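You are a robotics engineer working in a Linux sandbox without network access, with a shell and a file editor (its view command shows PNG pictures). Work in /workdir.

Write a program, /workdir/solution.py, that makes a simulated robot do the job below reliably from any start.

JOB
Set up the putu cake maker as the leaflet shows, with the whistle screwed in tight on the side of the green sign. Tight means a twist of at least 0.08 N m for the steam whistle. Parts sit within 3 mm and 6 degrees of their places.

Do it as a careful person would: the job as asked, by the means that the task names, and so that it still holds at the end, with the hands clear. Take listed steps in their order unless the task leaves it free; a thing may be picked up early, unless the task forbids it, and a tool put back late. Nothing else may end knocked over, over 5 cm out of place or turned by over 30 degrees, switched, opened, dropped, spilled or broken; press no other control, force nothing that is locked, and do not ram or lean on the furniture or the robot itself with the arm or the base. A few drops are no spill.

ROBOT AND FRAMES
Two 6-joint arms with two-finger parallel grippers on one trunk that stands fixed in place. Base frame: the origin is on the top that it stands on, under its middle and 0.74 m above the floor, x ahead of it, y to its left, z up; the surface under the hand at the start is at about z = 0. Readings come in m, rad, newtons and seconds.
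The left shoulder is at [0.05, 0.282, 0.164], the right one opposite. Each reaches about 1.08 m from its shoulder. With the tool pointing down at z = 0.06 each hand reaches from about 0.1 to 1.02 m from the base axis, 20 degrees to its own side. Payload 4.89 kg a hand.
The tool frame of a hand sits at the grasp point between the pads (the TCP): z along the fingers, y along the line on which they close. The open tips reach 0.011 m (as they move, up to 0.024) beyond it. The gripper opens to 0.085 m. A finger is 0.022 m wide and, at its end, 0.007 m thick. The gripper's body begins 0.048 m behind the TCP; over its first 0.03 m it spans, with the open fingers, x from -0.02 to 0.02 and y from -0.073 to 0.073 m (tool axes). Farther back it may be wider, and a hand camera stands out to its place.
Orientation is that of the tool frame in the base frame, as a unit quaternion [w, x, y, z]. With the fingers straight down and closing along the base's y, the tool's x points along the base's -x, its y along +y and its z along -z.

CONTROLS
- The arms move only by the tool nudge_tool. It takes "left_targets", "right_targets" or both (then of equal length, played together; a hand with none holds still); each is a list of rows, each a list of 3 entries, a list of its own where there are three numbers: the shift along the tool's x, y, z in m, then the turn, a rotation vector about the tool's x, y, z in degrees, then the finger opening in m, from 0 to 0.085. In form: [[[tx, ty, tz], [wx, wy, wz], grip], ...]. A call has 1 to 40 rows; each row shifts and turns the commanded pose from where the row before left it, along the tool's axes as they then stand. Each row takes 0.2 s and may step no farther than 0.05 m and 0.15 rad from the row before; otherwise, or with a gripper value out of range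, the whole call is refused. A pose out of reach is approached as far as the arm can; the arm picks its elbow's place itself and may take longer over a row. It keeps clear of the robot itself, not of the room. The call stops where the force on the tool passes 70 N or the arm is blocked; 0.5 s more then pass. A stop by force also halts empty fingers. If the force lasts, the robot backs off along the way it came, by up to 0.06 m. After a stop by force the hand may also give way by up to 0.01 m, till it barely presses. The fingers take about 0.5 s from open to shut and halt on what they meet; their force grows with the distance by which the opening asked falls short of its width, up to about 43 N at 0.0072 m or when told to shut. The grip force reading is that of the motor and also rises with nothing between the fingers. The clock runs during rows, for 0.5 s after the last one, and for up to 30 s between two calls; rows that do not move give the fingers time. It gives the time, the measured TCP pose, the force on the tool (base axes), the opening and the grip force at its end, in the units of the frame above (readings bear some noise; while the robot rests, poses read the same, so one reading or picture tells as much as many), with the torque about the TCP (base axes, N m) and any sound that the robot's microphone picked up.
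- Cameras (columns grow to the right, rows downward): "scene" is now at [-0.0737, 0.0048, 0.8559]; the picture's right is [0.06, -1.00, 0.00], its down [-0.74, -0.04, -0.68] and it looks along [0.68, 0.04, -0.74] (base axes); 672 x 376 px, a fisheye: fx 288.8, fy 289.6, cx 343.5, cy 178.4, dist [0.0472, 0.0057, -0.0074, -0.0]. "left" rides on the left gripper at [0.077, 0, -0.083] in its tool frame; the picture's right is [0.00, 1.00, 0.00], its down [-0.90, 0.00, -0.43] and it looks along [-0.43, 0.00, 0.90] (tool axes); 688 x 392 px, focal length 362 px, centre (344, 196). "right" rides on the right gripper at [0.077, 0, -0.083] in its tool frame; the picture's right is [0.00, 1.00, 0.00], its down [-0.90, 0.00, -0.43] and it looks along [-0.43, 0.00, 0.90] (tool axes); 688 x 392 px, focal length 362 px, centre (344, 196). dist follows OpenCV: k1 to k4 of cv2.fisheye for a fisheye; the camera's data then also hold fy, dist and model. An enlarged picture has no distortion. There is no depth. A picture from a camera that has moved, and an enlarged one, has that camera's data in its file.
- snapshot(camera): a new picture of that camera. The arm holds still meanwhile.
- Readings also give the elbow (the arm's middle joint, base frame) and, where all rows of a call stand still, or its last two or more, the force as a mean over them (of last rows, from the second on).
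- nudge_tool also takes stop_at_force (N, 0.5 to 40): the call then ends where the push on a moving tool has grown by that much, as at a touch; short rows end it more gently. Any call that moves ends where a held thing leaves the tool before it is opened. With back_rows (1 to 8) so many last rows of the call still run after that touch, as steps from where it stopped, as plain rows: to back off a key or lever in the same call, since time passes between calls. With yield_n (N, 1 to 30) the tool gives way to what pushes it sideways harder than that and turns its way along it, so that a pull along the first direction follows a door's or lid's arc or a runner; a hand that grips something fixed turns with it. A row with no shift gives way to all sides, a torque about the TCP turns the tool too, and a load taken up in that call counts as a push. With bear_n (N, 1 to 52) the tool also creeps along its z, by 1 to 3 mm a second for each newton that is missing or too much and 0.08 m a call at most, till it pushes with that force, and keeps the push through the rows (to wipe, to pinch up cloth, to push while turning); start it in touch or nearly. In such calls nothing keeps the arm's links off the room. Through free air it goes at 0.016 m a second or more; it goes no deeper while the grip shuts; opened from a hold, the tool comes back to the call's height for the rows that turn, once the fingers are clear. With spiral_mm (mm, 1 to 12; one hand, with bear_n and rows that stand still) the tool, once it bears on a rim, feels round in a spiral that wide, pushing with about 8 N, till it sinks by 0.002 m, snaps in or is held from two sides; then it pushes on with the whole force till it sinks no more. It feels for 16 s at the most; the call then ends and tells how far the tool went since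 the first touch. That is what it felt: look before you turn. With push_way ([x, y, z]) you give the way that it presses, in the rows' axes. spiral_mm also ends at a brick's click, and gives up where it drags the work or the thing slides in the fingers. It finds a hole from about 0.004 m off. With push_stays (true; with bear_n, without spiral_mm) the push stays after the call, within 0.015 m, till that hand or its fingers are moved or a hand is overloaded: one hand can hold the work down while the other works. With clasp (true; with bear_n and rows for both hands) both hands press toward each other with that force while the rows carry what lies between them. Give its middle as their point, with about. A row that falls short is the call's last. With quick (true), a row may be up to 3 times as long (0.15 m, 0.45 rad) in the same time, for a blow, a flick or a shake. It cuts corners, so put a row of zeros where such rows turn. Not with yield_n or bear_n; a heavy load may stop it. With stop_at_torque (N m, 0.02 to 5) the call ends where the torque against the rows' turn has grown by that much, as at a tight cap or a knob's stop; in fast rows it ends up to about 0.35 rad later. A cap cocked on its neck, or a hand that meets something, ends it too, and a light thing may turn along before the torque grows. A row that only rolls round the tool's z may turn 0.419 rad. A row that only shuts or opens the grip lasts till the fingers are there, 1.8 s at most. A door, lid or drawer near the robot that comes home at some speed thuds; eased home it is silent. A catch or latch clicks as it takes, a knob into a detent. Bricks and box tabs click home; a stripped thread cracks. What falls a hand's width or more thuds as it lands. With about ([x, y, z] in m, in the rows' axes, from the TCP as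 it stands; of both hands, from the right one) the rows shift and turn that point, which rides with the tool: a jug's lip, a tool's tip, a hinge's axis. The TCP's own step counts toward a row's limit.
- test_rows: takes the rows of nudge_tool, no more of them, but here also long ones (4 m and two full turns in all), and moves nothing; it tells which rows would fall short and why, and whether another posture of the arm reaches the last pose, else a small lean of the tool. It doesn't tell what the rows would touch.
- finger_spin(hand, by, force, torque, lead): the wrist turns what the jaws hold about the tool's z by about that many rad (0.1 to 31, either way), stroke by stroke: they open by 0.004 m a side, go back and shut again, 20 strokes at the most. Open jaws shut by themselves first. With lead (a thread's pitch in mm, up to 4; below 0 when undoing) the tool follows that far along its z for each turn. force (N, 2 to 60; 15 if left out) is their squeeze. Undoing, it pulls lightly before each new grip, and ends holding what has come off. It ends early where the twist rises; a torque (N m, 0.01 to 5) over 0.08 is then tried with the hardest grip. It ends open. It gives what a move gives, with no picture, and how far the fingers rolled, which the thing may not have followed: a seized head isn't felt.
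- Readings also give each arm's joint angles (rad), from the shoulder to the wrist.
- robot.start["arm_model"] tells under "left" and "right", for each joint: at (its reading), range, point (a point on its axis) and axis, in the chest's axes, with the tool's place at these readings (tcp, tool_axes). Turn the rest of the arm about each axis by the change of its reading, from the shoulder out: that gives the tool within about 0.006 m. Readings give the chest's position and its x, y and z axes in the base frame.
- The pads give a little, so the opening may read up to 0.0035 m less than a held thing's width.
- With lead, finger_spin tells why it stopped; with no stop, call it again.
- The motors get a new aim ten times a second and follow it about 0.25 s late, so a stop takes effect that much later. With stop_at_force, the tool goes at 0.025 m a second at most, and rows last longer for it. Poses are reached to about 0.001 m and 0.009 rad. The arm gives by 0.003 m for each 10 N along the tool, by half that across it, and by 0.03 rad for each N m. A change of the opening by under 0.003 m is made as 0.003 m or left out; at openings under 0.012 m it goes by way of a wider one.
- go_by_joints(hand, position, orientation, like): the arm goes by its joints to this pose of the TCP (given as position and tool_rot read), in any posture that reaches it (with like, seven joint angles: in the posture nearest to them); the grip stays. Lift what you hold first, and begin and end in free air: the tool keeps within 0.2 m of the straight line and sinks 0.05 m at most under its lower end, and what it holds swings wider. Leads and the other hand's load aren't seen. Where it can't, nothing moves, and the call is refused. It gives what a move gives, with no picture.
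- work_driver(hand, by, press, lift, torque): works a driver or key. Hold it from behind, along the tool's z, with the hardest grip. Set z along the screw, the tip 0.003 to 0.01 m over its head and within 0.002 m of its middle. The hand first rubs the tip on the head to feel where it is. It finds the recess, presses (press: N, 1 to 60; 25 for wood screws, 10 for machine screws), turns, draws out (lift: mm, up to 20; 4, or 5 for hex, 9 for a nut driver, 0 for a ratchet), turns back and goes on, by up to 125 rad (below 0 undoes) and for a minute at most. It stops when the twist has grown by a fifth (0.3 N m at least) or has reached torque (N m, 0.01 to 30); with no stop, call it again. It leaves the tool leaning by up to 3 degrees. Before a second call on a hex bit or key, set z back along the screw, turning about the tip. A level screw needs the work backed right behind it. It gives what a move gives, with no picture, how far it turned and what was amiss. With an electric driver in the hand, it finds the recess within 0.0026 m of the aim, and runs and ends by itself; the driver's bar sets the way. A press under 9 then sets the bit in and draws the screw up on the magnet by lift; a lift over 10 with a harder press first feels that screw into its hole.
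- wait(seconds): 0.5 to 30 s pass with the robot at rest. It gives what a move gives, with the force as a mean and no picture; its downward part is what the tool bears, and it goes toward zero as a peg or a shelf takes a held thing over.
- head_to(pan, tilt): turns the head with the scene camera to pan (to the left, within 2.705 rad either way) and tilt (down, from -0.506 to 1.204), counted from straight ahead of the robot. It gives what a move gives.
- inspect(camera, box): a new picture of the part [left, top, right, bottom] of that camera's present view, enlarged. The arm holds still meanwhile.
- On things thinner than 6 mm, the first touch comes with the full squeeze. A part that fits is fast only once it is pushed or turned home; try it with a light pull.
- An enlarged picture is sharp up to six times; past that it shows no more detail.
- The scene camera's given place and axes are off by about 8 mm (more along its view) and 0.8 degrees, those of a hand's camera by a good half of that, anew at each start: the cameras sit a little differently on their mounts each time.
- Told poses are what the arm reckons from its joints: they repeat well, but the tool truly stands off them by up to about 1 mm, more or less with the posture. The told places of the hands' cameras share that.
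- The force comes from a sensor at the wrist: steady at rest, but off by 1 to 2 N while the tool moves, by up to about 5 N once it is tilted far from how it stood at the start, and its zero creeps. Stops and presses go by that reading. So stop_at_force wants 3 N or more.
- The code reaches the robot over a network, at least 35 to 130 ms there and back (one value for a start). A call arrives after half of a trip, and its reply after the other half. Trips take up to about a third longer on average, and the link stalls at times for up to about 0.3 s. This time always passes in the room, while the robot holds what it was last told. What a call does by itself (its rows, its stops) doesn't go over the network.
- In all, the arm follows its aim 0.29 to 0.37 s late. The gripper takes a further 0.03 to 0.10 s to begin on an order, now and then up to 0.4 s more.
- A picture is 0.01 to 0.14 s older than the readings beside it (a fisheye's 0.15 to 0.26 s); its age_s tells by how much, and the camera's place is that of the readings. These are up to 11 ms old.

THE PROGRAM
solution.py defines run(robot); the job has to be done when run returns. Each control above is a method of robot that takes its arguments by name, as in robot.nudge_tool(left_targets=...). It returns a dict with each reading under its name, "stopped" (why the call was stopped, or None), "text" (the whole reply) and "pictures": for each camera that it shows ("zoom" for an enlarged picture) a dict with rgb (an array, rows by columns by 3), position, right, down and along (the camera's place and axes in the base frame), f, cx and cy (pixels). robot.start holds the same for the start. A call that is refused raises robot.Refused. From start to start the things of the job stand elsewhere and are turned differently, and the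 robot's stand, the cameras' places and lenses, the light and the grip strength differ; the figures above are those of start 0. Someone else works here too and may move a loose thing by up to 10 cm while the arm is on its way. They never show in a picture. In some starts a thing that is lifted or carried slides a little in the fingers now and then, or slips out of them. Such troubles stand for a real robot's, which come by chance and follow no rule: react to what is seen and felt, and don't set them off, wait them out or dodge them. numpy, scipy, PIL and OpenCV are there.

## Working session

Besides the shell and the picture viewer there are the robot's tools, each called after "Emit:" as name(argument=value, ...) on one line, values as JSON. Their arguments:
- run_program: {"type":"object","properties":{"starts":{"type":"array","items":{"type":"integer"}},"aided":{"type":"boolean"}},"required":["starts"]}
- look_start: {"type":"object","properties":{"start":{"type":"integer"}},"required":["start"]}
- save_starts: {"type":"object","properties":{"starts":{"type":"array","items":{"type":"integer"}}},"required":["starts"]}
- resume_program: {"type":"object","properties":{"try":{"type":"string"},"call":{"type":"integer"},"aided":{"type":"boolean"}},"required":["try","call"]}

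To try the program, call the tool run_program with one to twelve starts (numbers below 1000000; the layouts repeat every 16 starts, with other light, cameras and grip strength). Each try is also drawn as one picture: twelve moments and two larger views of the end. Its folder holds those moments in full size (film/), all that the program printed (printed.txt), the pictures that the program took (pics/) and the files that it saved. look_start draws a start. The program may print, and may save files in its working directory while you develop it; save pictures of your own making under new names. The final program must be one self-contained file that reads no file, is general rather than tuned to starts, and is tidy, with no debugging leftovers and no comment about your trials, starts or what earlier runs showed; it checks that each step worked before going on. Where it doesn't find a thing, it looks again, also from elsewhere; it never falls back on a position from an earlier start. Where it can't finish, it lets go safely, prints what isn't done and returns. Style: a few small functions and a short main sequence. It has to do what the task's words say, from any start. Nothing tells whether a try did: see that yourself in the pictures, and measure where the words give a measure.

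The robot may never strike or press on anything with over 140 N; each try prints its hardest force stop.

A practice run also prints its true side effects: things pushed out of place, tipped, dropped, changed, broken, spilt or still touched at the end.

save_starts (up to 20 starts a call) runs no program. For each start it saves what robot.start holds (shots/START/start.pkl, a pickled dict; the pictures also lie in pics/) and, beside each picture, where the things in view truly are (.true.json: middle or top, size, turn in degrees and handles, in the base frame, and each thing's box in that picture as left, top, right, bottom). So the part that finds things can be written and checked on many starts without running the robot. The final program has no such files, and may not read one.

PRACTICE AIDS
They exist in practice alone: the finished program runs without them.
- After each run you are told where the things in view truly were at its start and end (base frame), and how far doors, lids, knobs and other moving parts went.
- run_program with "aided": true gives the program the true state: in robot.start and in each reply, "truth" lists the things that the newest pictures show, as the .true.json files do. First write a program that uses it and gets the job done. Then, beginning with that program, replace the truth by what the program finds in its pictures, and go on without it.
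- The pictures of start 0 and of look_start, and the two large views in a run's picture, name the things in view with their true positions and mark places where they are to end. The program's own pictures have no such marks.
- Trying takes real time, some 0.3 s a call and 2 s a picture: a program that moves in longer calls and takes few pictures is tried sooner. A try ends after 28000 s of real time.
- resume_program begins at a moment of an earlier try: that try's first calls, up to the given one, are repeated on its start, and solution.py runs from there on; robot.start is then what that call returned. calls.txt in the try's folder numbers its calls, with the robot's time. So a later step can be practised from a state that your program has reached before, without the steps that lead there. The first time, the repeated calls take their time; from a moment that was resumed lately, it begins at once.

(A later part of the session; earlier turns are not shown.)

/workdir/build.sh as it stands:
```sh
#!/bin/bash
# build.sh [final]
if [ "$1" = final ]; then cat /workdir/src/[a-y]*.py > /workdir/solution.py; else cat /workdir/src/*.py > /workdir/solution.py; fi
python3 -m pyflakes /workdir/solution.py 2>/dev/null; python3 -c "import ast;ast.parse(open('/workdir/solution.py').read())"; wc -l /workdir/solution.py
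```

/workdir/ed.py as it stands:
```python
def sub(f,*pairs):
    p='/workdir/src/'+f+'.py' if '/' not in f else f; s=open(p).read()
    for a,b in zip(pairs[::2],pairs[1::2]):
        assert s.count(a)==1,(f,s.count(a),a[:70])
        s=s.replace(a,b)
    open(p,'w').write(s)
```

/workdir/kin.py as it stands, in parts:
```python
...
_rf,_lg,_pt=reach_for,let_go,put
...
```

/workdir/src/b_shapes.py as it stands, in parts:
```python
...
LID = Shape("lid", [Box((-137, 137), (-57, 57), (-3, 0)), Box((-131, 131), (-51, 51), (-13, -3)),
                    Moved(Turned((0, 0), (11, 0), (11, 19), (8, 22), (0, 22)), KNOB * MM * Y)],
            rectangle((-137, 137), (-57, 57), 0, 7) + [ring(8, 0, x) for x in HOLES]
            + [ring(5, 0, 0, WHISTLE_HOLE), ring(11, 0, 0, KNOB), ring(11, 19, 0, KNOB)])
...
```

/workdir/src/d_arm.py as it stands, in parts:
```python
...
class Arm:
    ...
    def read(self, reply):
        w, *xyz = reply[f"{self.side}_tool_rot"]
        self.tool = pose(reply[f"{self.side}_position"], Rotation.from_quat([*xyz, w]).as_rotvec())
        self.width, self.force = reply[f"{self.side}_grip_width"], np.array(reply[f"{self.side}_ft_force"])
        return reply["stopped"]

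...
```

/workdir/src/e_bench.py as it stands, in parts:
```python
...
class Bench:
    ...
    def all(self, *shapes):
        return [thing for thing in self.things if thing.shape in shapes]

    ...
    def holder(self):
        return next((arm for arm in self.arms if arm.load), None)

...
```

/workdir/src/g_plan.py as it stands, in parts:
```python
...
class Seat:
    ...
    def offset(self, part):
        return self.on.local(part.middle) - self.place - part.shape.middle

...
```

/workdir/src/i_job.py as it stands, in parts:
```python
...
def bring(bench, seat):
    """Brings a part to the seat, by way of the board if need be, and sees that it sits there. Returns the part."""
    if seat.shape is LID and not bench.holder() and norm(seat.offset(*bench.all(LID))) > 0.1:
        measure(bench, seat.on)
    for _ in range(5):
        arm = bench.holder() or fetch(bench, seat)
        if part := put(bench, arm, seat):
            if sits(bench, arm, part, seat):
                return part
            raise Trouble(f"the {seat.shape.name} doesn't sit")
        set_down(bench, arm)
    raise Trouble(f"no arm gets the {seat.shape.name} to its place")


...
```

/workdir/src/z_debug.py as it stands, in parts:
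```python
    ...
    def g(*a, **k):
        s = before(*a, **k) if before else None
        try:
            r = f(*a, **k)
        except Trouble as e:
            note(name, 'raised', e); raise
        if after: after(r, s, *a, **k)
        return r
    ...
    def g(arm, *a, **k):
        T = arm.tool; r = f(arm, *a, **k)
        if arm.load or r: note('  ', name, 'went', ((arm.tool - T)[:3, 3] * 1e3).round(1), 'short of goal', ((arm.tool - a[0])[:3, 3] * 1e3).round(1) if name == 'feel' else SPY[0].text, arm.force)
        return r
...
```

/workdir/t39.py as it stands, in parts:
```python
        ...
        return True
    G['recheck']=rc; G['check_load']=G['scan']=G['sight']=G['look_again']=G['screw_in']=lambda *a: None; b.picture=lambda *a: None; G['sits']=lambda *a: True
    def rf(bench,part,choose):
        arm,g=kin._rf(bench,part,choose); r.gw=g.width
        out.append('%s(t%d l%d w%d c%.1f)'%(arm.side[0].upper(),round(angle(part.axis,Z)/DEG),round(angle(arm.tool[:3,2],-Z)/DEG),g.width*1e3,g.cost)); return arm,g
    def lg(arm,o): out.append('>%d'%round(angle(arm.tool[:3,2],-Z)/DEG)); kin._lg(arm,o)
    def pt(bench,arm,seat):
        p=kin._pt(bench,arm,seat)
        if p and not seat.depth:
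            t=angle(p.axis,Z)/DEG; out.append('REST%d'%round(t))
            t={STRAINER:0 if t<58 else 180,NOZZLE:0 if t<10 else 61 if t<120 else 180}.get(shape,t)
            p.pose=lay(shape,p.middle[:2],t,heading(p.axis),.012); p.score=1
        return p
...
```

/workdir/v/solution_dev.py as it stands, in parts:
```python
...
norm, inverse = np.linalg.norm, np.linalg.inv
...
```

```bash
cd /workdir && cat > e.py <<'EOF'
from ed import sub
sub('i_job','''not bench.holder() and norm(seat.offset(*bench.all(LID))) > 0.1:''','''all(norm(seat.offset(lid)) > 0.1 for lid in bench.all(LID)):''')
for f in ('kin.py','t39.py'):
    s=open(f).read()
    s=s.replace("_rf(bench,part,choose); r.gw=g.width\n","_rf(bench,part,choose)\n        if not arm: return arm,g\n        r.gw=g.width\n")
    s=s.replace("STRAINER:0 if t<58 else 180","STRAINER:0 if t<50 else 105 if t<120 else 180").replace("G['sits']=lambda *a: True","G['sits']=lambda bench,arm,part,seat: norm(seat.offset(part))<.01 and (part.score>0 or len(bench.filled)==12 or arm.width<.07)")
    open(f,'w').write(s)
EOF
python3 e.py; ./build.sh; export OMP_NUM_THREADS=1; (timeout 400 python3 t39.py strainer 105 20 1 > k0.txt 2>&1 &) ; timeout 400 python3 t39.py strainer 180 12; cat k0.txt
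```

```text
1643 /workdir/solution.py
13 [443.  97.  23.] (44, 'stands') R(t180 l45 w37 c0.2) >30 REST105 R(t105 l30 w37 c0.2) >40 REST35 R(t0 l0 w27 c0.0) >0 cpu 19
2 [ 109. -180.   11.] (63, 'maker') R(t180 l45 w37 c0.2) >30 REST105 R(t105 l60 w27 c1.5) >45 cpu 7
13 [337. 140.  23.] (4, 'stands') L(t180 l30 w37 c0.2) >45 REST105 L(t105 l45 w27 c1.5) >60 cpu 14
13 [386.  73.  23.] (44, 'maker') L(t180 l45 w37 c0.2) >33 REST105 R(t105 l60 w27 c1.5) >45 cpu 19
0 [ 287. -109.   23.] (7, 'maker') R(t180 l45 w37 c0.2) >30 REST105 L(t105 l45 w27 c1.5) >60 cpu 10
3 [ 192. -101.   23.] (10, 'maker') R(t180 l30 w37 c0.2) >45 REST105 L(t105 l30 w37 c0.2) >40 REST35 R(t0 l0 w27 c0.0) >0 cpu 11
13 [399. 115.  23.] (26, 'stands') L(t180 l45 w37 c0.2) >33 REST105 R(t105 l60 w27 c1.5) >45 cpu 19
2 [111.  -6.  11.] (7, 'mast') R(t180 l0 w37 c0.2) >0 REST180 R(t180 l45 w37 c0.2) >30 REST105 R(t105 l60 w27 c1.5) >45 cpu 24
5 [248. 120.  23.] (10, 'stands') L(t180 l45 w37 c0.2) >30 REST105 R(t105 l60 w27 c1.5) >45 cpu 17
15 [181. 128.  23.] (33, 'stands') L(t180 l45 w37 c0.2) >30 REST105 R(t105 l60 w27 c1.5) >45 cpu 13
2 [160. 190.  11.] (95, 'stands') L(t180 l45 w37 c0.2) >30 REST105 R(t105 l60 w27 c1.5) >45 cpu 8
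5 [292. 131.  23.] (20, 'stands') L(t180 l45 w37 c0.2) >30 REST105 R(t105 l60 w27 c1.5) >45 cpu 19
6 [185. -72.  28.] (19, 'maker') R(t105 l47 w37 c0.2) [the right arm has no clear way.] >25 REST35 R(t0 l0 w27 c0.0) >0 cpu 7
15 [202.   3.  28.] (39, 'stands') R(t105 l47 w37 c0.2) >25 REST35 R(t0 l0 w27 c0.0) >0 cpu 7
13 [405. 234.  28.] (23, 'stands') L(t105 l60 w27 c1.5) >45 cpu 2
3 [242. -70. 106.] (100, 'leaflet') [there is no way to grip a strainer.] FAILED cpu 41
6 [ 80. 154.  16.] (100, 'leaflet') L(t105 l14 w37 c0.2) >0 REST105 L(t105 l30 w37 c0.2) >40 REST35 R(t0 l0 w27 c0.0) >0 cpu 5
15 [149. 353.  16.] (100, 'leaflet') [there is no way to grip a strainer.] FAILED cpu 10
6 [237. 118.  28.] (57, 'stands') L(t105 l30 w37 c0.2) >40 REST35 R(t0 l0 w27 c0.0) >0 cpu 4
8 [383. 280.  28.] (89, 'stands') L(t105 l60 w27 c1.5) >45 cpu 3
0 [ 257. -170.  106.] (100, 'leaflet') R(t105 l60 w27 c1.5) >45 cpu 2
13 [332.  98.  28.] (33, 'maker') L(t105 l21 w37 c0.9) >55 REST35 R(t0 l0 w27 c0.0) >0 cpu 5
2 [248. 326.  16.] (100, 'leaflet') L(t105 l47 w37 c0.2) >25 REST35 R(t0 l0 w27 c0.0) >0 cpu 3
13 [331. 120.  28.] (23, 'stands') L(t105 l30 w37 c0.2) >40 REST35 R(t0 l0 w27 c0.0) >0 cpu 8
11 [231. -58. 106.] (100, 'leaflet') R(t105 l33 w37 c0.2) >40 REST35 R(t0 l0 w27 c0.0) >0 cpu 6
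1 [248. -65.  28.] (8, 'stands') [there is no way to grip a strainer.] FAILED cpu 38
0 [130.   5.  16.] (18, 'maker') [there is no way to grip a strainer.] FAILED cpu 18
9 [130.  62.  16.] (36, 'mast') L(t105 l14 w37 c0.2) >0 REST105 L(t105 l45 w27 c1.5) >60 cpu 5
15 [207. 189.  28.] (80, 'stands') L(t105 l60 w27 c1.5) >45 cpu 4
```

Emit:
run_program(starts=[50,56,59,60,66,70,73,79], aided=true)

```text
start 50: the program ran to its end; ended at 602 s after 294 calls; force stops 0; side effects: none; picture: runs/033_start50/film.png
truly, at the start (base frame, m): putu boiler middle [0.249, -0.168, 0.05], turned 108.0 degrees; boiler lid middle [0.43, -0.105, 0.03], turned -91.0 degrees; steam nozzle middle [0.175, 0.117, 0.032], turned -117.0 degrees; brass strainer middle [0.232, 0.268, 0.023], turned 9.0 degrees; putu bamboo mould middle [0.204, -0.388, 0.042], turned 12.0 degrees; steam nozzle middle [0.299, 0.102, 0.034], turned -91.0 degrees; brass strainer middle [0.301, 0.187, 0.023], turned -91.0 degrees; putu bamboo mould middle [0.428, -0.412, 0.042], turned -84.0 degrees; steam nozzle middle [0.463, 0.232, 0.032], turned 71.0 degrees; brass strainer middle [0.366, 0.138, 0.023], turned -124.0 degrees; putu bamboo mould middle [0.548, -0.348, 0.018], turned 91.0 degrees; steam nozzle middle [0.336, 0.255, 0.032], turned -167.0 degrees; brass strainer middle [0.495, 0.087, 0.023], turned 142.0 degrees; putu bamboo mould middle [0.348, -0.442, 0.042], turned 32.0 degrees; steam whistle middle [0.29, -0.412, 0.049], turned -91.0 degrees; putu cake maker leaflet middle [0.635, 0.16, 0.133], turned -90.0 degrees
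truly, at the end (base frame, m): putu boiler middle [0.249, -0.168, 0.05], turned 108.0 degrees; boiler lid middle [0.249, -0.168, 0.095], turned 108.0 degrees; steam nozzle middle [0.175, 0.117, 0.032], turned -117.0 degrees; brass strainer middle [0.232, 0.268, 0.023], turned 9.0 degrees; putu bamboo mould middle [0.204, -0.388, 0.042], turned 12.0 degrees; steam nozzle middle [0.299, 0.102, 0.034], turned -91.0 degrees; brass strainer middle [0.301, 0.187, 0.023], turned -91.0 degrees; putu bamboo mould middle [0.428, -0.412, 0.042], turned -84.0 degrees; steam nozzle middle [0.463, 0.232, 0.032], turned 71.0 degrees; brass strainer middle [0.366, 0.138, 0.023], turned -124.0 degrees; putu bamboo mould middle [0.548, -0.348, 0.018], turned 91.0 degrees; steam nozzle middle [0.336, 0.255, 0.032], turned -167.0 degrees; brass strainer middle [0.495, 0.087, 0.023], turned 142.0 degrees; putu bamboo mould middle [0.348, -0.442, 0.042], turned 32.0 degrees; steam whistle middle [0.327, -0.412, 0.027], turned -86.0 degrees
c61 p22 fingers missed lid.; c104 p31 right TESTDROP whistle.; c185 p66 there is no way to grip a whistle.; c201 p72 there is no way to grip a whistle.; c217 p78 there is no way to grip a whistle.; c236 p83 there is no way to grip a whistle.; c251 p88 there is no way to grip a whistle.; c266 p93 there is no way to grip a whistle.; c282 p99 there is no way to grip a whistle.; c292 p103 Not done: there is no way to grip a whistle. On lid so far: [].
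real 1311 s, cpu 268 s, sim 602 s, calls 294, pictures 104

start 56: the program ran to its end; ended at 1023 s after 496 calls; force stops 0; side effects: none; picture: runs/033_start56/film.png
truly, at the start (base frame, m): putu boiler middle [0.215, -0.054, 0.05], turned -120.0 degrees; boiler lid middle [0.437, -0.046, 0.03], turned -90.0 degrees; steam nozzle middle [0.19, 0.22, 0.032], turned -13.0 degrees; putu bamboo mould middle [0.227, -0.311, 0.042], turned -96.0 degrees; steam nozzle middle [0.406, 0.227, 0.032], turned -66.0 degrees; brass strainer middle [0.422, 0.337, 0.023], turned 5.0 degrees; putu bamboo mould middle [0.325, -0.444, 0.042], turned -31.0 degrees; steam nozzle middle [0.38, 0.16, 0.034], turned -90.0 degrees; brass strainer middle [0.334, 0.242, 0.023], turned 82.0 degrees; putu bamboo mould middle [0.505, -0.324, 0.042], turned 163.0 degrees; steam nozzle middle [0.456, 0.159, 0.034], turned -90.0 degrees; brass strainer middle [0.475, 0.248, 0.023], turned -178.0 degrees; putu bamboo mould middle [0.384, -0.221, 0.042], turned -127.0 degrees; steam whistle middle [0.3, -0.355, 0.049], turned -90.0 degrees; blue work board middle [0.342, -0.045, 0.014], turned -90.0 degrees; putu cake maker leaflet middle [0.63, 0.194, 0.133], turned -91.0 degrees
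truly, at the end (base frame, m): putu boiler middle [0.215, -0.054, 0.05], turned -120.0 degrees; boiler lid middle [0.215, -0.054, 0.095], turned -119.0 degrees; steam nozzle middle [0.236, -0.016, 0.096], turned 32.0 degrees; brass strainer middle [0.267, 0.037, 0.115], turned 19.0 degrees; putu bamboo mould middle [0.236, -0.016, 0.136], turned -95.0 degrees; steam nozzle middle [0.162, -0.146, 0.096], turned -157.0 degrees; brass strainer middle [0.193, -0.093, 0.115], turned 7.0 degrees; putu bamboo mould middle [0.194, -0.093, 0.136], turned -30.0 degrees; steam nozzle middle [0.266, 0.038, 0.096], turned -105.0 degrees; brass strainer middle [0.161, -0.147, 0.115], turned -156.0 degrees; putu bamboo mould middle [0.162, -0.147, 0.136], turned 180.0 degrees; steam nozzle middle [0.194, -0.093, 0.096], turned -45.0 degrees; brass strainer middle [0.236, -0.016, 0.115], turned -177.0 degrees; putu bamboo mould middle [0.266, 0.037, 0.136], turned -127.0 degrees; steam whistle middle [0.18, -0.035, 0.111], turned -101.0 degrees
c91 p30 right TESTDROP whistle.; c116 p36 left TESTDROP whistle.; c162 p44 right TESTDROP whistle.; c292 p67 left TESTDROP strainer.; c494 p104 The putu cake maker is set up.
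real 2176 s, cpu 244 s, sim 1022 s, calls 496, pictures 105

start 59: the program ran to its end; ended at 1078 s after 551 calls; force stops 0; side effects: none; picture: runs/033_start59/film.png
truly, at the start (base frame, m): putu boiler middle [0.275, -0.13, 0.05], turned -90.0 degrees; boiler lid middle [0.43, -0.13, 0.03], turned -90.0 degrees; steam nozzle middle [0.254, 0.227, 0.032], turned -99.0 degrees; brass strainer middle [0.178, 0.09, 0.023], turned 173.0 degrees; putu bamboo mould middle [0.227, -0.384, 0.042], turned -116.0 degrees; steam nozzle middle [0.296, 0.075, 0.034], turned -90.0 degrees; brass strainer middle [0.357, 0.14, 0.023], turned -76.0 degrees; putu bamboo mould middle [0.502, -0.406, 0.042], turned -96.0 degrees; steam nozzle middle [0.358, 0.217, 0.032], turned 96.0 degrees; brass strainer middle [0.469, 0.236, 0.023], turned 174.0 degrees; putu bamboo mould middle [0.395, -0.46, 0.042], turned -78.0 degrees; steam nozzle middle [0.448, 0.075, 0.034], turned -90.0 degrees; brass strainer middle [0.486, 0.164, 0.023], turned 108.0 degrees; putu bamboo mould middle [0.426, -0.382, 0.042], turned -173.0 degrees; steam whistle middle [0.295, -0.44, 0.049], turned -90.0 degrees; putu cake maker leaflet middle [0.627, 0.107, 0.133], turned -90.0 degrees
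truly, at the end (base frame, m): putu boiler middle [0.273, -0.123, 0.05], turned -90.0 degrees; boiler lid middle [0.274, -0.123, 0.095], turned -90.0 degrees; steam nozzle middle [0.274, -0.168, 0.096], turned 174.0 degrees; brass strainer middle [0.275, -0.017, 0.115], turned 163.0 degrees; putu bamboo mould middle [0.275, -0.017, 0.136], turned -150.0 degrees; steam nozzle middle [0.275, -0.017, 0.096], turned -149.0 degrees; brass strainer middle [0.274, -0.079, 0.115], turned -76.0 degrees; putu bamboo mould middle [0.272, -0.231, 0.136], turned -53.0 degrees; steam nozzle middle [0.273, -0.23, 0.096], turned 16.0 degrees; brass strainer middle [0.272, -0.231, 0.115], turned 172.0 degrees; putu bamboo mould middle [0.274, -0.168, 0.136], turned -77.0 degrees; steam nozzle middle [0.274, -0.08, 0.096], turned -30.0 degrees; brass strainer middle [0.273, -0.167, 0.115], turned 105.0 degrees; putu bamboo mould middle [0.274, -0.079, 0.136], turned -128.0 degrees; steam whistle middle [0.234, -0.123, 0.111], turned -99.0 degrees
c87 p28 right TESTDROP whistle.; c154 p49 left TESTDROP whistle.; c186 p56 left TESTDROP whistle.; c212 p62 fingers missed whistle.; c326 p83 left row 5 (left hand): held thing left tool.; c372 p93 left TESTDROP strainer.; c549 p124 The putu cake maker is set up.
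real 2227 s, cpu 303 s, sim 1078 s, calls 551, pictures 125

start 60: the program ran to its end; ended at 1015 s after 477 calls; force stops 0; side effects: none; picture: runs/033_start60/film.png
truly, at the start (base frame, m): putu boiler middle [0.167, -0.044, 0.05], turned 82.0 degrees; boiler lid middle [0.43, -0.03, 0.03], turned -90.0 degrees; brass strainer middle [0.212, 0.222, 0.023], turned 135.0 degrees; putu bamboo mould middle [0.273, -0.254, 0.042], turned 9.0 degrees; steam nozzle middle [0.296, 0.175, 0.034], turned -90.0 degrees; brass strainer middle [0.402, 0.284, 0.023], turned -37.0 degrees; steam nozzle middle [0.488, 0.242, 0.032], turned 164.0 degrees; brass strainer middle [0.391, 0.211, 0.023], turned 108.0 degrees; putu bamboo mould middle [0.391, -0.271, 0.042], turned -81.0 degrees; steam nozzle middle [0.498, 0.335, 0.032], turned 14.0 degrees; brass strainer middle [0.339, 0.344, 0.023], turned -72.0 degrees; putu bamboo mould middle [0.477, -0.305, 0.042], turned -170.0 degrees; steam whistle middle [0.295, -0.34, 0.049], turned -90.0 degrees; putu cake maker leaflet middle [0.635, 0.21, 0.133], turned -90.0 degrees; blue work board middle [0.335, -0.03, 0.014], turned -90.0 degrees
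truly, at the end (base frame, m): putu boiler middle [0.199, -0.045, 0.05], turned 82.0 degrees; boiler lid middle [0.199, -0.045, 0.095], turned 82.0 degrees; steam nozzle middle [0.194, -0.088, 0.096], turned 142.0 degrees; brass strainer middle [0.194, -0.088, 0.115], turned 176.0 degrees; putu bamboo mould middle [0.184, -0.149, 0.136], turned 1.0 degrees; steam nozzle middle [0.185, -0.149, 0.096], turned 5.0 degrees; brass strainer middle [0.214, 0.06, 0.115], turned -176.0 degrees; putu bamboo mould middle [0.214, 0.06, 0.136], turned -146.0 degrees; steam nozzle middle [0.205, -0.001, 0.096], turned 111.0 degrees; brass strainer middle [0.184, -0.149, 0.115], turned 131.0 degrees; putu bamboo mould middle [0.193, -0.088, 0.136], turned -43.0 degrees; steam nozzle middle [0.214, 0.061, 0.096], turned 66.0 degrees; brass strainer middle [0.205, -0.001, 0.115], turned -48.0 degrees; putu bamboo mould middle [0.205, -0.001, 0.136], turned -161.0 degrees; steam whistle middle [0.239, -0.05, 0.111], turned -95.0 degrees
c124 p32 left TESTDROP nozzle.; c223 p49 fingers missed strainer.; c252 p55 left TESTDROP strainer.; c277 p61 right TESTDROP strainer.; c338 p73 left TESTDROP strainer.; c475 p100 The putu cake maker is set up.
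real 2156 s, cpu 273 s, sim 1015 s, calls 477, pictures 101

start 66: the program ran to its end; ended at 628 s after 303 calls; force stops 0; side effects: none; picture: runs/033_start66/film.png
truly, at the start (base frame, m): putu boiler middle [0.249, -0.168, 0.05], turned 108.0 degrees; boiler lid middle [0.43, -0.105, 0.03], turned -91.0 degrees; steam nozzle middle [0.175, 0.117, 0.032], turned -117.0 degrees; brass strainer middle [0.232, 0.268, 0.023], turned 9.0 degrees; putu bamboo mould middle [0.204, -0.388, 0.042], turned 12.0 degrees; steam nozzle middle [0.299, 0.102, 0.034], turned -91.0 degrees; brass strainer middle [0.301, 0.187, 0.023], turned -91.0 degrees; putu bamboo mould middle [0.428, -0.412, 0.042], turned -84.0 degrees; steam nozzle middle [0.463, 0.232, 0.032], turned 71.0 degrees; brass strainer middle [0.366, 0.138, 0.023], turned -124.0 degrees; putu bamboo mould middle [0.548, -0.348, 0.018], turned 91.0 degrees; steam nozzle middle [0.336, 0.255, 0.032], turned -167.0 degrees; brass strainer middle [0.495, 0.087, 0.023], turned 142.0 degrees; putu bamboo mould middle [0.348, -0.442, 0.042], turned 32.0 degrees; steam whistle middle [0.29, -0.412, 0.049], turned -91.0 degrees; putu cake maker leaflet middle [0.635, 0.16, 0.133], turned -90.0 degrees
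truly, at the end (base frame, m): putu boiler middle [0.249, -0.168, 0.05], turned 108.0 degrees; boiler lid middle [0.248, -0.167, 0.095], turned 108.0 degrees; steam nozzle middle [0.175, 0.117, 0.032], turned -117.0 degrees; brass strainer middle [0.232, 0.268, 0.023], turned 9.0 degrees; putu bamboo mould middle [0.204, -0.388, 0.042], turned 12.0 degrees; steam nozzle middle [0.299, 0.102, 0.034], turned -91.0 degrees; brass strainer middle [0.301, 0.187, 0.023], turned -91.0 degrees; putu bamboo mould middle [0.428, -0.412, 0.042], turned -84.0 degrees; steam nozzle middle [0.463, 0.232, 0.032], turned 71.0 degrees; brass strainer middle [0.366, 0.138, 0.023], turned -124.0 degrees; putu bamboo mould middle [0.548, -0.348, 0.018], turned 91.0 degrees; steam nozzle middle [0.336, 0.255, 0.032], turned -167.0 degrees; brass strainer middle [0.495, 0.087, 0.023], turned 142.0 degrees; putu bamboo mould middle [0.348, -0.442, 0.042], turned 32.0 degrees; steam whistle middle [0.29, -0.443, 0.03], turned 115.0 degrees
c83 p26 right TESTDROP whistle.; c154 p53 there is no way to grip a whistle.; c172 p59 there is no way to grip a whistle.; c301 p108 Not done: a whistle is nowhere in sight. On lid so far: [].
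real 1391 s, cpu 271 s, sim 628 s, calls 303, pictures 109

start 70: the program ran to its end; ended at 1144 s after 549 calls; force stops 0; side effects: none; picture: runs/033_start70/film.png
truly, at the start (base frame, m): putu boiler middle [0.276, -0.178, 0.05], turned -90.0 degrees; boiler lid middle [0.517, -0.3, 0.029], turned -172.0 degrees; steam nozzle middle [0.176, 0.036, 0.032], turned 127.0 degrees; brass strainer middle [0.19, 0.178, 0.023], turned -35.0 degrees; putu bamboo mould middle [0.181, -0.487, 0.042], turned 120.0 degrees; steam nozzle middle [0.418, -0.154, 0.032], turned -148.0 degrees; brass strainer middle [0.334, 0.205, 0.023], turned 53.0 degrees; putu bamboo mould middle [0.332, -0.386, 0.042], turned 12.0 degrees; steam nozzle middle [0.31, 0.093, 0.032], turned 104.0 degrees; brass strainer middle [0.467, 0.183, 0.023], turned 158.0 degrees; putu bamboo mould middle [0.283, -0.571, 0.042], turned 105.0 degrees; steam nozzle middle [0.469, -0.072, 0.032], turned 45.0 degrees; brass strainer middle [0.417, 0.096, 0.023], turned 119.0 degrees; putu bamboo mould middle [0.408, -0.428, 0.042], turned 43.0 degrees; steam whistle middle [0.296, -0.488, 0.049], turned -90.0 degrees; putu cake maker leaflet middle [0.632, 0.018, 0.133], turned -90.0 degrees
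truly, at the end (base frame, m): putu boiler middle [0.276, -0.178, 0.05], turned -90.0 degrees; boiler lid middle [0.275, -0.177, 0.095], turned -90.0 degrees; steam nozzle middle [0.275, -0.072, 0.096], turned 127.0 degrees; brass strainer middle [0.275, -0.133, 0.115], turned -142.0 degrees; putu bamboo mould middle [0.276, -0.22, 0.136], turned 150.0 degrees; steam nozzle middle [0.275, -0.133, 0.096], turned -102.0 degrees; brass strainer middle [0.275, -0.22, 0.115], turned 54.0 degrees; putu bamboo mould middle [0.275, -0.072, 0.136], turned 13.0 degrees; steam nozzle middle [0.275, -0.283, 0.096], turned 44.0 degrees; brass strainer middle [0.275, -0.283, 0.115], turned 158.0 degrees; putu bamboo mould middle [0.276, -0.282, 0.136], turned 165.0 degrees; steam nozzle middle [0.275, -0.221, 0.096], turned 0.0 degrees; brass strainer middle [0.275, -0.072, 0.115], turned 124.0 degrees; putu bamboo mould middle [0.275, -0.132, 0.136], turned -2.0 degrees; steam whistle middle [0.235, -0.177, 0.111], turned 66.0 degrees
c86 p27 right TESTDROP whistle.; c110 p34 right TESTDROP whistle.; c153 p43 left TESTDROP whistle.; c184 p49 left TESTDROP whistle.; c547 p111 The putu cake maker is set up.
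real 2361 s, cpu 296 s, sim 1144 s, calls 549, pictures 112

start 73: the program ran to its end; ended at 820 s after 377 calls; force stops 0; side effects: none; picture: runs/033_start73/film.png
truly, at the start (base frame, m): putu boiler middle [0.198, -0.049, 0.05], turned -119.0 degrees; boiler lid middle [0.444, -0.029, 0.03], turned 79.0 degrees; brass strainer middle [0.173, 0.262, 0.023], turned -179.0 degrees; putu bamboo mould middle [0.167, -0.313, 0.042], turned -102.0 degrees; steam nozzle middle [0.319, 0.237, 0.032], turned 9.0 degrees; brass strainer middle [0.485, 0.178, 0.023], turned 85.0 degrees; putu bamboo mould middle [0.285, -0.439, 0.042], turned 147.0 degrees; steam nozzle middle [0.372, 0.175, 0.034], turned -90.0 degrees; brass strainer middle [0.357, 0.304, 0.023], turned -31.0 degrees; putu bamboo mould middle [0.305, -0.259, 0.042], turned 67.0 degrees; steam nozzle middle [0.468, 0.277, 0.032], turned -133.0 degrees; brass strainer middle [0.482, 0.35, 0.023], turned 82.0 degrees; putu bamboo mould middle [0.393, -0.259, 0.042], turned 127.0 degrees; steam whistle middle [0.295, -0.34, 0.049], turned -90.0 degrees; putu cake maker leaflet middle [0.635, 0.21, 0.133], turned -90.0 degrees; blue work board middle [0.335, -0.03, 0.014], turned -90.0 degrees
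truly, at the end (base frame, m): putu boiler middle [0.198, -0.049, 0.05], turned -119.0 degrees; boiler lid middle [0.198, -0.048, 0.095], turned -119.0 degrees; steam nozzle middle [0.22, -0.01, 0.096], turned 36.0 degrees; brass strainer middle [0.172, 0.262, 0.023], turned -179.0 degrees; putu bamboo mould middle [0.167, -0.313, 0.042], turned -102.0 degrees; steam nozzle middle [0.148, 0.111, 0.015], turned -52.0 degrees; brass strainer middle [0.485, 0.178, 0.023], turned 85.0 degrees; putu bamboo mould middle [0.285, -0.439, 0.042], turned 147.0 degrees; steam nozzle middle [0.25, 0.044, 0.096], turned -90.0 degrees; brass strainer middle [0.357, 0.304, 0.023], turned -31.0 degrees; putu bamboo mould middle [0.305, -0.259, 0.042], turned 67.0 degrees; steam nozzle middle [0.177, -0.087, 0.096], turned -87.0 degrees; brass strainer middle [0.482, 0.35, 0.023], turned 82.0 degrees; putu bamboo mould middle [0.393, -0.259, 0.042], turned 127.0 degrees; steam whistle middle [0.163, -0.029, 0.111], turned -78.0 degrees
c83 p29 whistle is no longer where it was.; c157 p42 fingers missed nozzle.; c222 p59 left TESTDROP nozzle.; c245 p68 there is no way to grip a nozzle.; c269 p78 there is no way to grip a nozzle.; c292 p87 there is no way to grip a nozzle.; c308 p91 there is no way to grip a nozzle.; c322 p95 there is no way to grip a nozzle.; c346 p103 there is no way to grip a nozzle.; c364 p107 there is no way to grip a nozzle.; c375 p110 Not done: there is no way to grip a nozzle. On lid so far: ['whistle', 'nozzle', 'nozzle', 'nozzle'].
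real 1770 s, cpu 284 s, sim 820 s, calls 377, pictures 111

start 79: the program ran to its end; ended at 980 s after 486 calls; force stops 0; side effects: none; picture: runs/033_start79/film.png
truly, at the start (base frame, m): putu boiler middle [0.198, -0.19, 0.05], turned 140.0 degrees; boiler lid middle [0.532, -0.191, 0.028], turned -171.0 degrees; steam nozzle middle [0.23, 0.274, 0.032], turned -144.0 degrees; brass strainer middle [0.155, 0.239, 0.019], turned 64.0 degrees; putu bamboo mould middle [0.191, -0.39, 0.042], turned 118.0 degrees; steam nozzle middle [0.341, 0.277, 0.032], turned -163.0 degrees; brass strainer middle [0.494, 0.01, 0.023], turned -148.0 degrees; putu bamboo mould middle [0.411, -0.33, 0.042], turned 156.0 degrees; steam nozzle middle [0.385, 0.172, 0.027], turned 180.0 degrees; brass strainer middle [0.47, 0.163, 0.023], turned -49.0 degrees; putu bamboo mould middle [0.351, -0.448, 0.042], turned -21.0 degrees; steam nozzle middle [0.488, 0.288, 0.032], turned 32.0 degrees; brass strainer middle [0.485, 0.093, 0.023], turned 173.0 degrees; putu bamboo mould middle [0.492, -0.374, 0.042], turned -51.0 degrees; steam whistle middle [0.295, -0.39, 0.049], turned -90.0 degrees; putu cake maker leaflet middle [0.635, 0.16, 0.133], turned -90.0 degrees
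truly, at the end (base frame, m): putu boiler middle [0.198, -0.19, 0.05], turned 140.0 degrees; boiler lid middle [0.198, -0.19, 0.095], turned 140.0 degrees; steam nozzle middle [0.279, -0.259, 0.096], turned 84.0 degrees; brass strainer middle [0.117, -0.122, 0.115], turned 159.0 degrees; putu bamboo mould middle [0.231, -0.219, 0.136], turned 93.0 degrees; steam nozzle middle [0.232, -0.219, 0.096], turned 156.0 degrees; brass strainer middle [0.279, -0.259, 0.115], turned -96.0 degrees; putu bamboo mould middle [0.279, -0.259, 0.136], turned 161.0 degrees; steam nozzle middle [0.117, -0.122, 0.096], turned -82.0 degrees; brass strainer middle [0.163, -0.162, 0.115], turned 137.0 degrees; putu bamboo mould middle [0.164, -0.162, 0.136], turned -16.0 degrees; steam nozzle middle [0.164, -0.162, 0.096], turned -122.0 degrees; brass strainer middle [0.231, -0.219, 0.115], turned 176.0 degrees; putu bamboo mould middle [0.117, -0.122, 0.136], turned -46.0 degrees; steam whistle middle [0.224, -0.16, 0.111], turned -83.0 degrees
c61 p23 right row 5 (right hand): held thing left tool.; c216 p51 right TESTDROP strainer.; c258 p59 left TESTDROP strainer.; c283 p65 right TESTDROP strainer.; c305 p70 right TESTDROP strainer.; c363 p82 strainer is no longer where it was.; c484 p106 The putu cake maker is set up.
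real 2143 s, cpu 248 s, sim 980 s, calls 486, pictures 107
```

```bash
cd /workdir; cp -r src old/src_ctx8b; for s in 50 66; do grep -v "raised\|identify.*score 0\.[0]\|sight" runs/033_start$s/log.txt | sed -n '/TESTDROP/,$p' | cut -c1-200 | head -34; echo; done; grep -v "raised\|identify.*score 0\.[01]\|sight" runs/033_start73/log.txt | sed -n '/TESTDROP/,$p' | cut -c1-200 | head -20
```

```text
c104 t201 p31    nudge_tool stopped: TESTDROP whistle [-0.5, -1.4, -0.4] [0.19, -0.07, -0.06]
c104 t201 p31 ## Mishap: the right arm was stopped: TESTDROP whistle.
c113 t209 p34 identify [ 303. -414.   13.] -> whistle [ 329.6 -412.6   22.3] tilt 100 yaw -178.9 score 0.32 err [ 2.6 -0.6 -4.7] (true tilt 104)
c114 t209 p35 identify [ 344. -412.   13.] -> whistle [ 331.1 -413.4   14.2] tilt 101 yaw 179.3 score 0.33 err [  4.1  -1.4 -12.8] (true tilt 104)
c114 t209 p35 scanned [ 279. -374.    0.] mmmmnnnnssss
c114 t209 p35 ======== fill whistle
c117 t221 p36 recheck False whistle [ 287.9 -155.7  111. ] tilt 0 yaw 107.7 score 0.00 moved [0. 0. 0.] 0.0 deg err [-39.1 256.3  84. ] (true tilt 104)
c117 t221 p36 sits False [-0.2  0.   0.4] 0.1 deg
c121 t226 p38 identify [ 299. -420.   13.] -> whistle [ 330.8 -417.2   22.2] tilt 89 yaw 12.9 score 0.20 err [ 3.8 -5.2 -4.8] (true tilt 104)
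c122 t226 p39 identify [ 346. -413.   13.] -> whistle [ 329.6 -417.4   14.3] tilt 98 yaw -174.5 score 0.29 err [  2.6  -5.4 -12.7] (true tilt 104)
c123 t226 p40 scanned [ 288. -156.   81.] mmmmnnnnssss
c127 t240 p42 identify [ 302. -422.   13.] -> whistle [ 279.8 -385.5   40.9] tilt 4 yaw 0.1 score 0.10 err [-47.2  26.5  13.9] (true tilt 104)
c128 t240 p43 scanned [ 200. -150.    0.] mmmmnnnnssss
c133 t255 p44 scanned [380. 220.   0.] mmmmnnnnssss
c139 t263 p46 identify [ 295. -413.   13.] -> whistle [ 326.9 -412.5   18.9] tilt 92 yaw 177.4 score 0.33 err [-0.1 -0.5 -8.1] (true tilt 104)
c140 t263 p47 identify [ 340. -412.   13.] -> whistle [ 327.  -412.5   18.9] tilt 92 yaw -174.1 score 0.34 err [-0.  -0.5 -8.1] (true tilt 104)
c140 t263 p47 scanned [ 380. -400.    0.] mmmmnnnnssss
c144 t274 p49 recheck True strainer [366.5 138.3  22.7] tilt 0 yaw -0.0 score 0.54 moved [ 0.1 -0.9 -1.1] 0.2 deg err [ 0.5  0.3 -0.3] (true tilt 0)
c144 t274 p49 scanned [ 420. -100.    0.] mmmmnnnnssss
c149 t282 p50 scanned [200. 200.   0.] mmmmnnnnssss
c155 t290 p52 identify [ 308. -412.   13.] -> whistle [ 321.5 -412.    20.1] tilt 86 yaw 180.0 score 0.27 err [-5.5 -0.  -6.9] (true tilt 104)
c156 t290 p53 identify [ 348. -410.   13.] -> whistle [ 324.5 -412.2   10. ] tilt 89 yaw -178.8 score 0.30 err [ -2.5  -0.2 -17. ] (true tilt 104)
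c156 t290 p53 scanned [ 220. -420.    0.] mmmmnnnnssss
c160 t302 p55 identify [ 287. -412.   13.] -> whistle [ 325.1 -413.3   42.2] tilt 3 yaw -0.0 score 0.12 err [-1.9 -1.3 15.2] (true tilt 104)
c161 t302 p56 identify [ 335. -411.   13.] -> whistle [ 324.7 -411.3   22.3] tilt 107 yaw -177.5 score 0.34 err [-2.3  0.7 -4.7] (true tilt 104)
c161 t302 p56 scanned [ 550. -400.    0.] mmmmnnnnssss
c166 t319 p57 scanned [400. 450.   0.] mmmmnnnnssss
c170 t325 p59 identify [149. -58.  91.] -> whistle [142.2 -25.7 100.1] tilt 90 yaw -89.7 score 0.12 err [-184.8  386.3   73.1] (true tilt 104)
c171 t325 p60 identify [215.  95.  13.] -> whistle [233.7  93.8  21.5] tilt 99 yaw -3.2 score 0.25 err [-93.3 505.8  -5.5] (true tilt 104)
c171 t325 p60 scanned [100. -50.   0.] mmmmnnnnssss
c177 t343 p62 identify [ 294. -407.   13.] -> strainer [ 297.  -428.2   37.2] tilt 113 yaw 82.1 score 0.21 err [-198.  -515.2   14.2] (true tilt 0)
c177 t343 p62 scanned [ 400. -620.    0.] mmmmnnnnssss
c181 t352 p64 identify [ 299. -420.   13.] -> whistle [ 329.9 -412.9   25.1] tilt 104 yaw -172.0 score 0.39 err [ 2.9 -0.9 -1.9] (true tilt 104)
c182 t352 p65 identify [213.  91.  13.] -> whistle [235.6  92.4  22.7] tilt 78 yaw -1.4 score 0.18 err [-91.4 504.4  -4.3] (true tilt 104)

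c83 t176 p26    nudge_tool stopped: TESTDROP whistle [-0.5, 0.0, 0.5] [0.0, -0.09, 0.01]
c83 t176 p26 ## Mishap: the right arm was stopped: TESTDROP whistle.
c92 t184 p29 identify [ 290. -422.   13.] -> whistle [ 289.7 -442.7   25. ] tilt 113 yaw 88.1 score 0.29 err [-0.3  0.3 -5. ] (true tilt 114)
c93 t184 p30 identify [ 290. -465.   13.] -> whistle [ 290.  -443.5   19.7] tilt 111 yaw 88.2 score 0.26 err [ -0.   -0.5 -10.3] (true tilt 114)
c93 t184 p30 scanned [ 281. -376.    0.] mmmmnnnnssss
c93 t184 p30 ======== fill whistle
c96 t196 p31 recheck False whistle [ 286.3 -154.2  111.3] tilt 0 yaw 107.9 score 0.00 moved [0. 0. 0.] 0.0 deg err [ -3.7 288.8  81.3] (true tilt 114)
c96 t196 p31 sits False [-0.5  0.6  0.9] 0.2 deg
c100 t201 p33 identify [ 291. -444.   13.] -> whistle [ 289.7 -449.8   11.5] tilt 104 yaw 89.0 score 0.25 err [ -0.3  -6.8 -18.5] (true tilt 114)
c100 t201 p33 scanned [ 287. -155.   81.] mmmmnnnnssss
c104 t208 p35 scanned [ 200. -150.    0.] mmmmnnnnssss
c109 t218 p36 scanned [380. 220.   0.] mmmmnnnnssss
c115 t226 p38 identify [ 289. -463.   13.] -> whistle [ 288.2 -442.2   19.7] tilt 79 yaw 90.0 score 0.15 err [ -1.8   0.8 -10.3] (true tilt 114)
c116 t226 p39 identify [ 286. -421.   13.] -> whistle [ 287.8 -435.    20.4] tilt 78 yaw 90.4 score 0.12 err [-2.2  8.  -9.6] (true tilt 114)
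c116 t226 p39 scanned [ 380. -400.    0.] mmmmnnnnssss
c119 t237 p40 scanned [ 420. -100.    0.] mmmmnnnnssss
c124 t245 p41 scanned [200. 200.   0.] mmmmnnnnssss
c130 t252 p43 identify [ 292. -463.   13.] -> strainer [ 283.8 -438.8   48.2] tilt 101 yaw -9.5 score 0.17 err [-211.2 -525.8   25.2] (true tilt 0)
c131 t252 p44 identify [ 293. -419.   13.] -> strainer [ 287.  -441.7   29. ] tilt 101 yaw -8.9 score 0.14 err [-208.  -528.7    6. ] (true tilt 0)
c131 t252 p44 scanned [ 220. -420.    0.] mmmmnnnnssss
c135 t266 p46 identify [ 285. -465.   13.] -> mould [ 299.6 -427.4   32.2] tilt 90 yaw -120.9 score 0.21 err [-48.4  14.6  -9.8] (true tilt 0)
c136 t266 p47 identify [ 278. -421.   13.] -> whistle [ 283.4 -443.5   18.5] tilt 90 yaw -49.8 score 0.16 err [ -6.6  -0.5 -11.5] (true tilt 114)
c136 t266 p47 scanned [ 550. -400.    0.] mmmmnnnnssss
c141 t283 p48 scanned [400. 450.   0.] mmmmnnnnssss
c145 t289 p50 identify [219.  97.  13.] -> strainer [221.8  93.4  29.9] tilt 105 yaw 90.1 score 0.16 err [-79.2 -93.6   6.9] (true tilt 0)
c145 t289 p50 scanned [100. -50.   0.] mmmmnnnnssss
c151 t302 p52 identify [ 289. -460.   13.] -> whistle [ 289.9 -439.9   23.2] tilt 111 yaw 88.5 score 0.37 err [-0.1  3.1 -6.8] (true tilt 114)
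c151 t302 p52 scanned [ 400. -620.    0.] mmmmnnnnssssw
c151 t302 p52 no grasp
c154 t311 p53 identify [ 290. -440.    6.] -> whistle [ 290.6 -444.3    8.7] tilt 104 yaw 86.8 score 0.29 err [  0.6  -1.3 -21.3] (true tilt 114)
c154 t311 p53 recheck True whistle [ 290.  -442.6   25. ] tilt 112 yaw 88.5 score 0.30 moved [ 0.6 -2.8  2.2] 1.1 deg err [ 0.   0.4 -5. ] (true tilt 114)
c154 t311 p53 ## Mishap: there is no way to grip a whistle.
c163 t320 p56 identify [ 290. -443.    7.] -> whistle [ 290.2 -442.1   16.8] tilt 82 yaw 90.3 score 0.18 err [  0.2   0.9 -13.2] (true tilt 114)
c163 t320 p56 recheck True whistle [ 289.9 -443.    25.1] tilt 113 yaw 88.5 score 0.28 moved [-0.2 -0.6  0.6] 1.1 deg err [-0.1  0.  -4.9] (true tilt 114)

c222 t488 p59    nudge_tool stopped: TESTDROP nozzle [0.5, 1.7, 0.0] [-0.25, 0.06, 0.09]
c222 t488 p59 ## Mishap: the left arm was stopped: TESTDROP nozzle.
c231 t497 p62 identify [147.  98.  13.] -> nozzle [148.4 110.8  15.3] tilt 61 yaw -135.0 score 0.61 err [ 0.4 -0.2  0.3] (true tilt 61)
c235 t497 p66 scanned [174. 104.   0.] mmmmnssss
c235 t497 p66 ======== fill nozzle
c240 t522 p67 recheck False nozzle [ 146.2 -141.3   95.1] tilt 0 yaw -119.2 score 0.03 moved [0. 0. 0.] 0.0 deg err [-30.8 -54.3  -0.9] (true tilt 0)
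c240 t522 p67 sits False [-0.6 -0.6 -0.5] 0.2 deg
c240 t522 p67 no grasp
c245 t537 p68 recheck True nozzle [148.4 110.7  15.2] tilt 61 yaw -135.0 score 0.69 moved [-0.1 -0.1  0. ] 0.1 deg err [ 0.4 -0.3  0.2] (true tilt 61)
c245 t537 p68 ## Mishap: there is no way to grip a nozzle.
c259 t544 p76 scanned [160. 114.   0.] mmmmnssss
c259 t544 p76 ======== fill nozzle
c264 t577 p77 recheck False nozzle [ 146.8 -140.7   95.6] tilt 0 yaw -119.4 score 0.02 moved [0. 0. 0.] 0.0 deg err [-30.2 -53.7  -0.4] (true tilt 0)
c264 t577 p77 sits False [-0.   0.   0.1] 0.1 deg
c264 t577 p77 no grasp
c269 t592 p78 recheck True nozzle [148.7 110.5  15.2] tilt 61 yaw -135.0 score 0.69 moved [ 0.3 -0.1 -0. ] 0.1 deg err [ 0.7 -0.5  0.2] (true tilt 61)
c269 t592 p78 ## Mishap: there is no way to grip a nozzle.
c282 t603 p85 scanned [160. 115.   0.] mmmmnssss
c282 t603 p85 ======== fill nozzle
c287 t633 p86 recheck False nozzle [ 146.8 -140.7   95.5] tilt 0 yaw -119.3 score 0.02 moved [0. 0. 0.] 0.0 deg err [-30.2 -53.7  -0.5] (true tilt 0)
```

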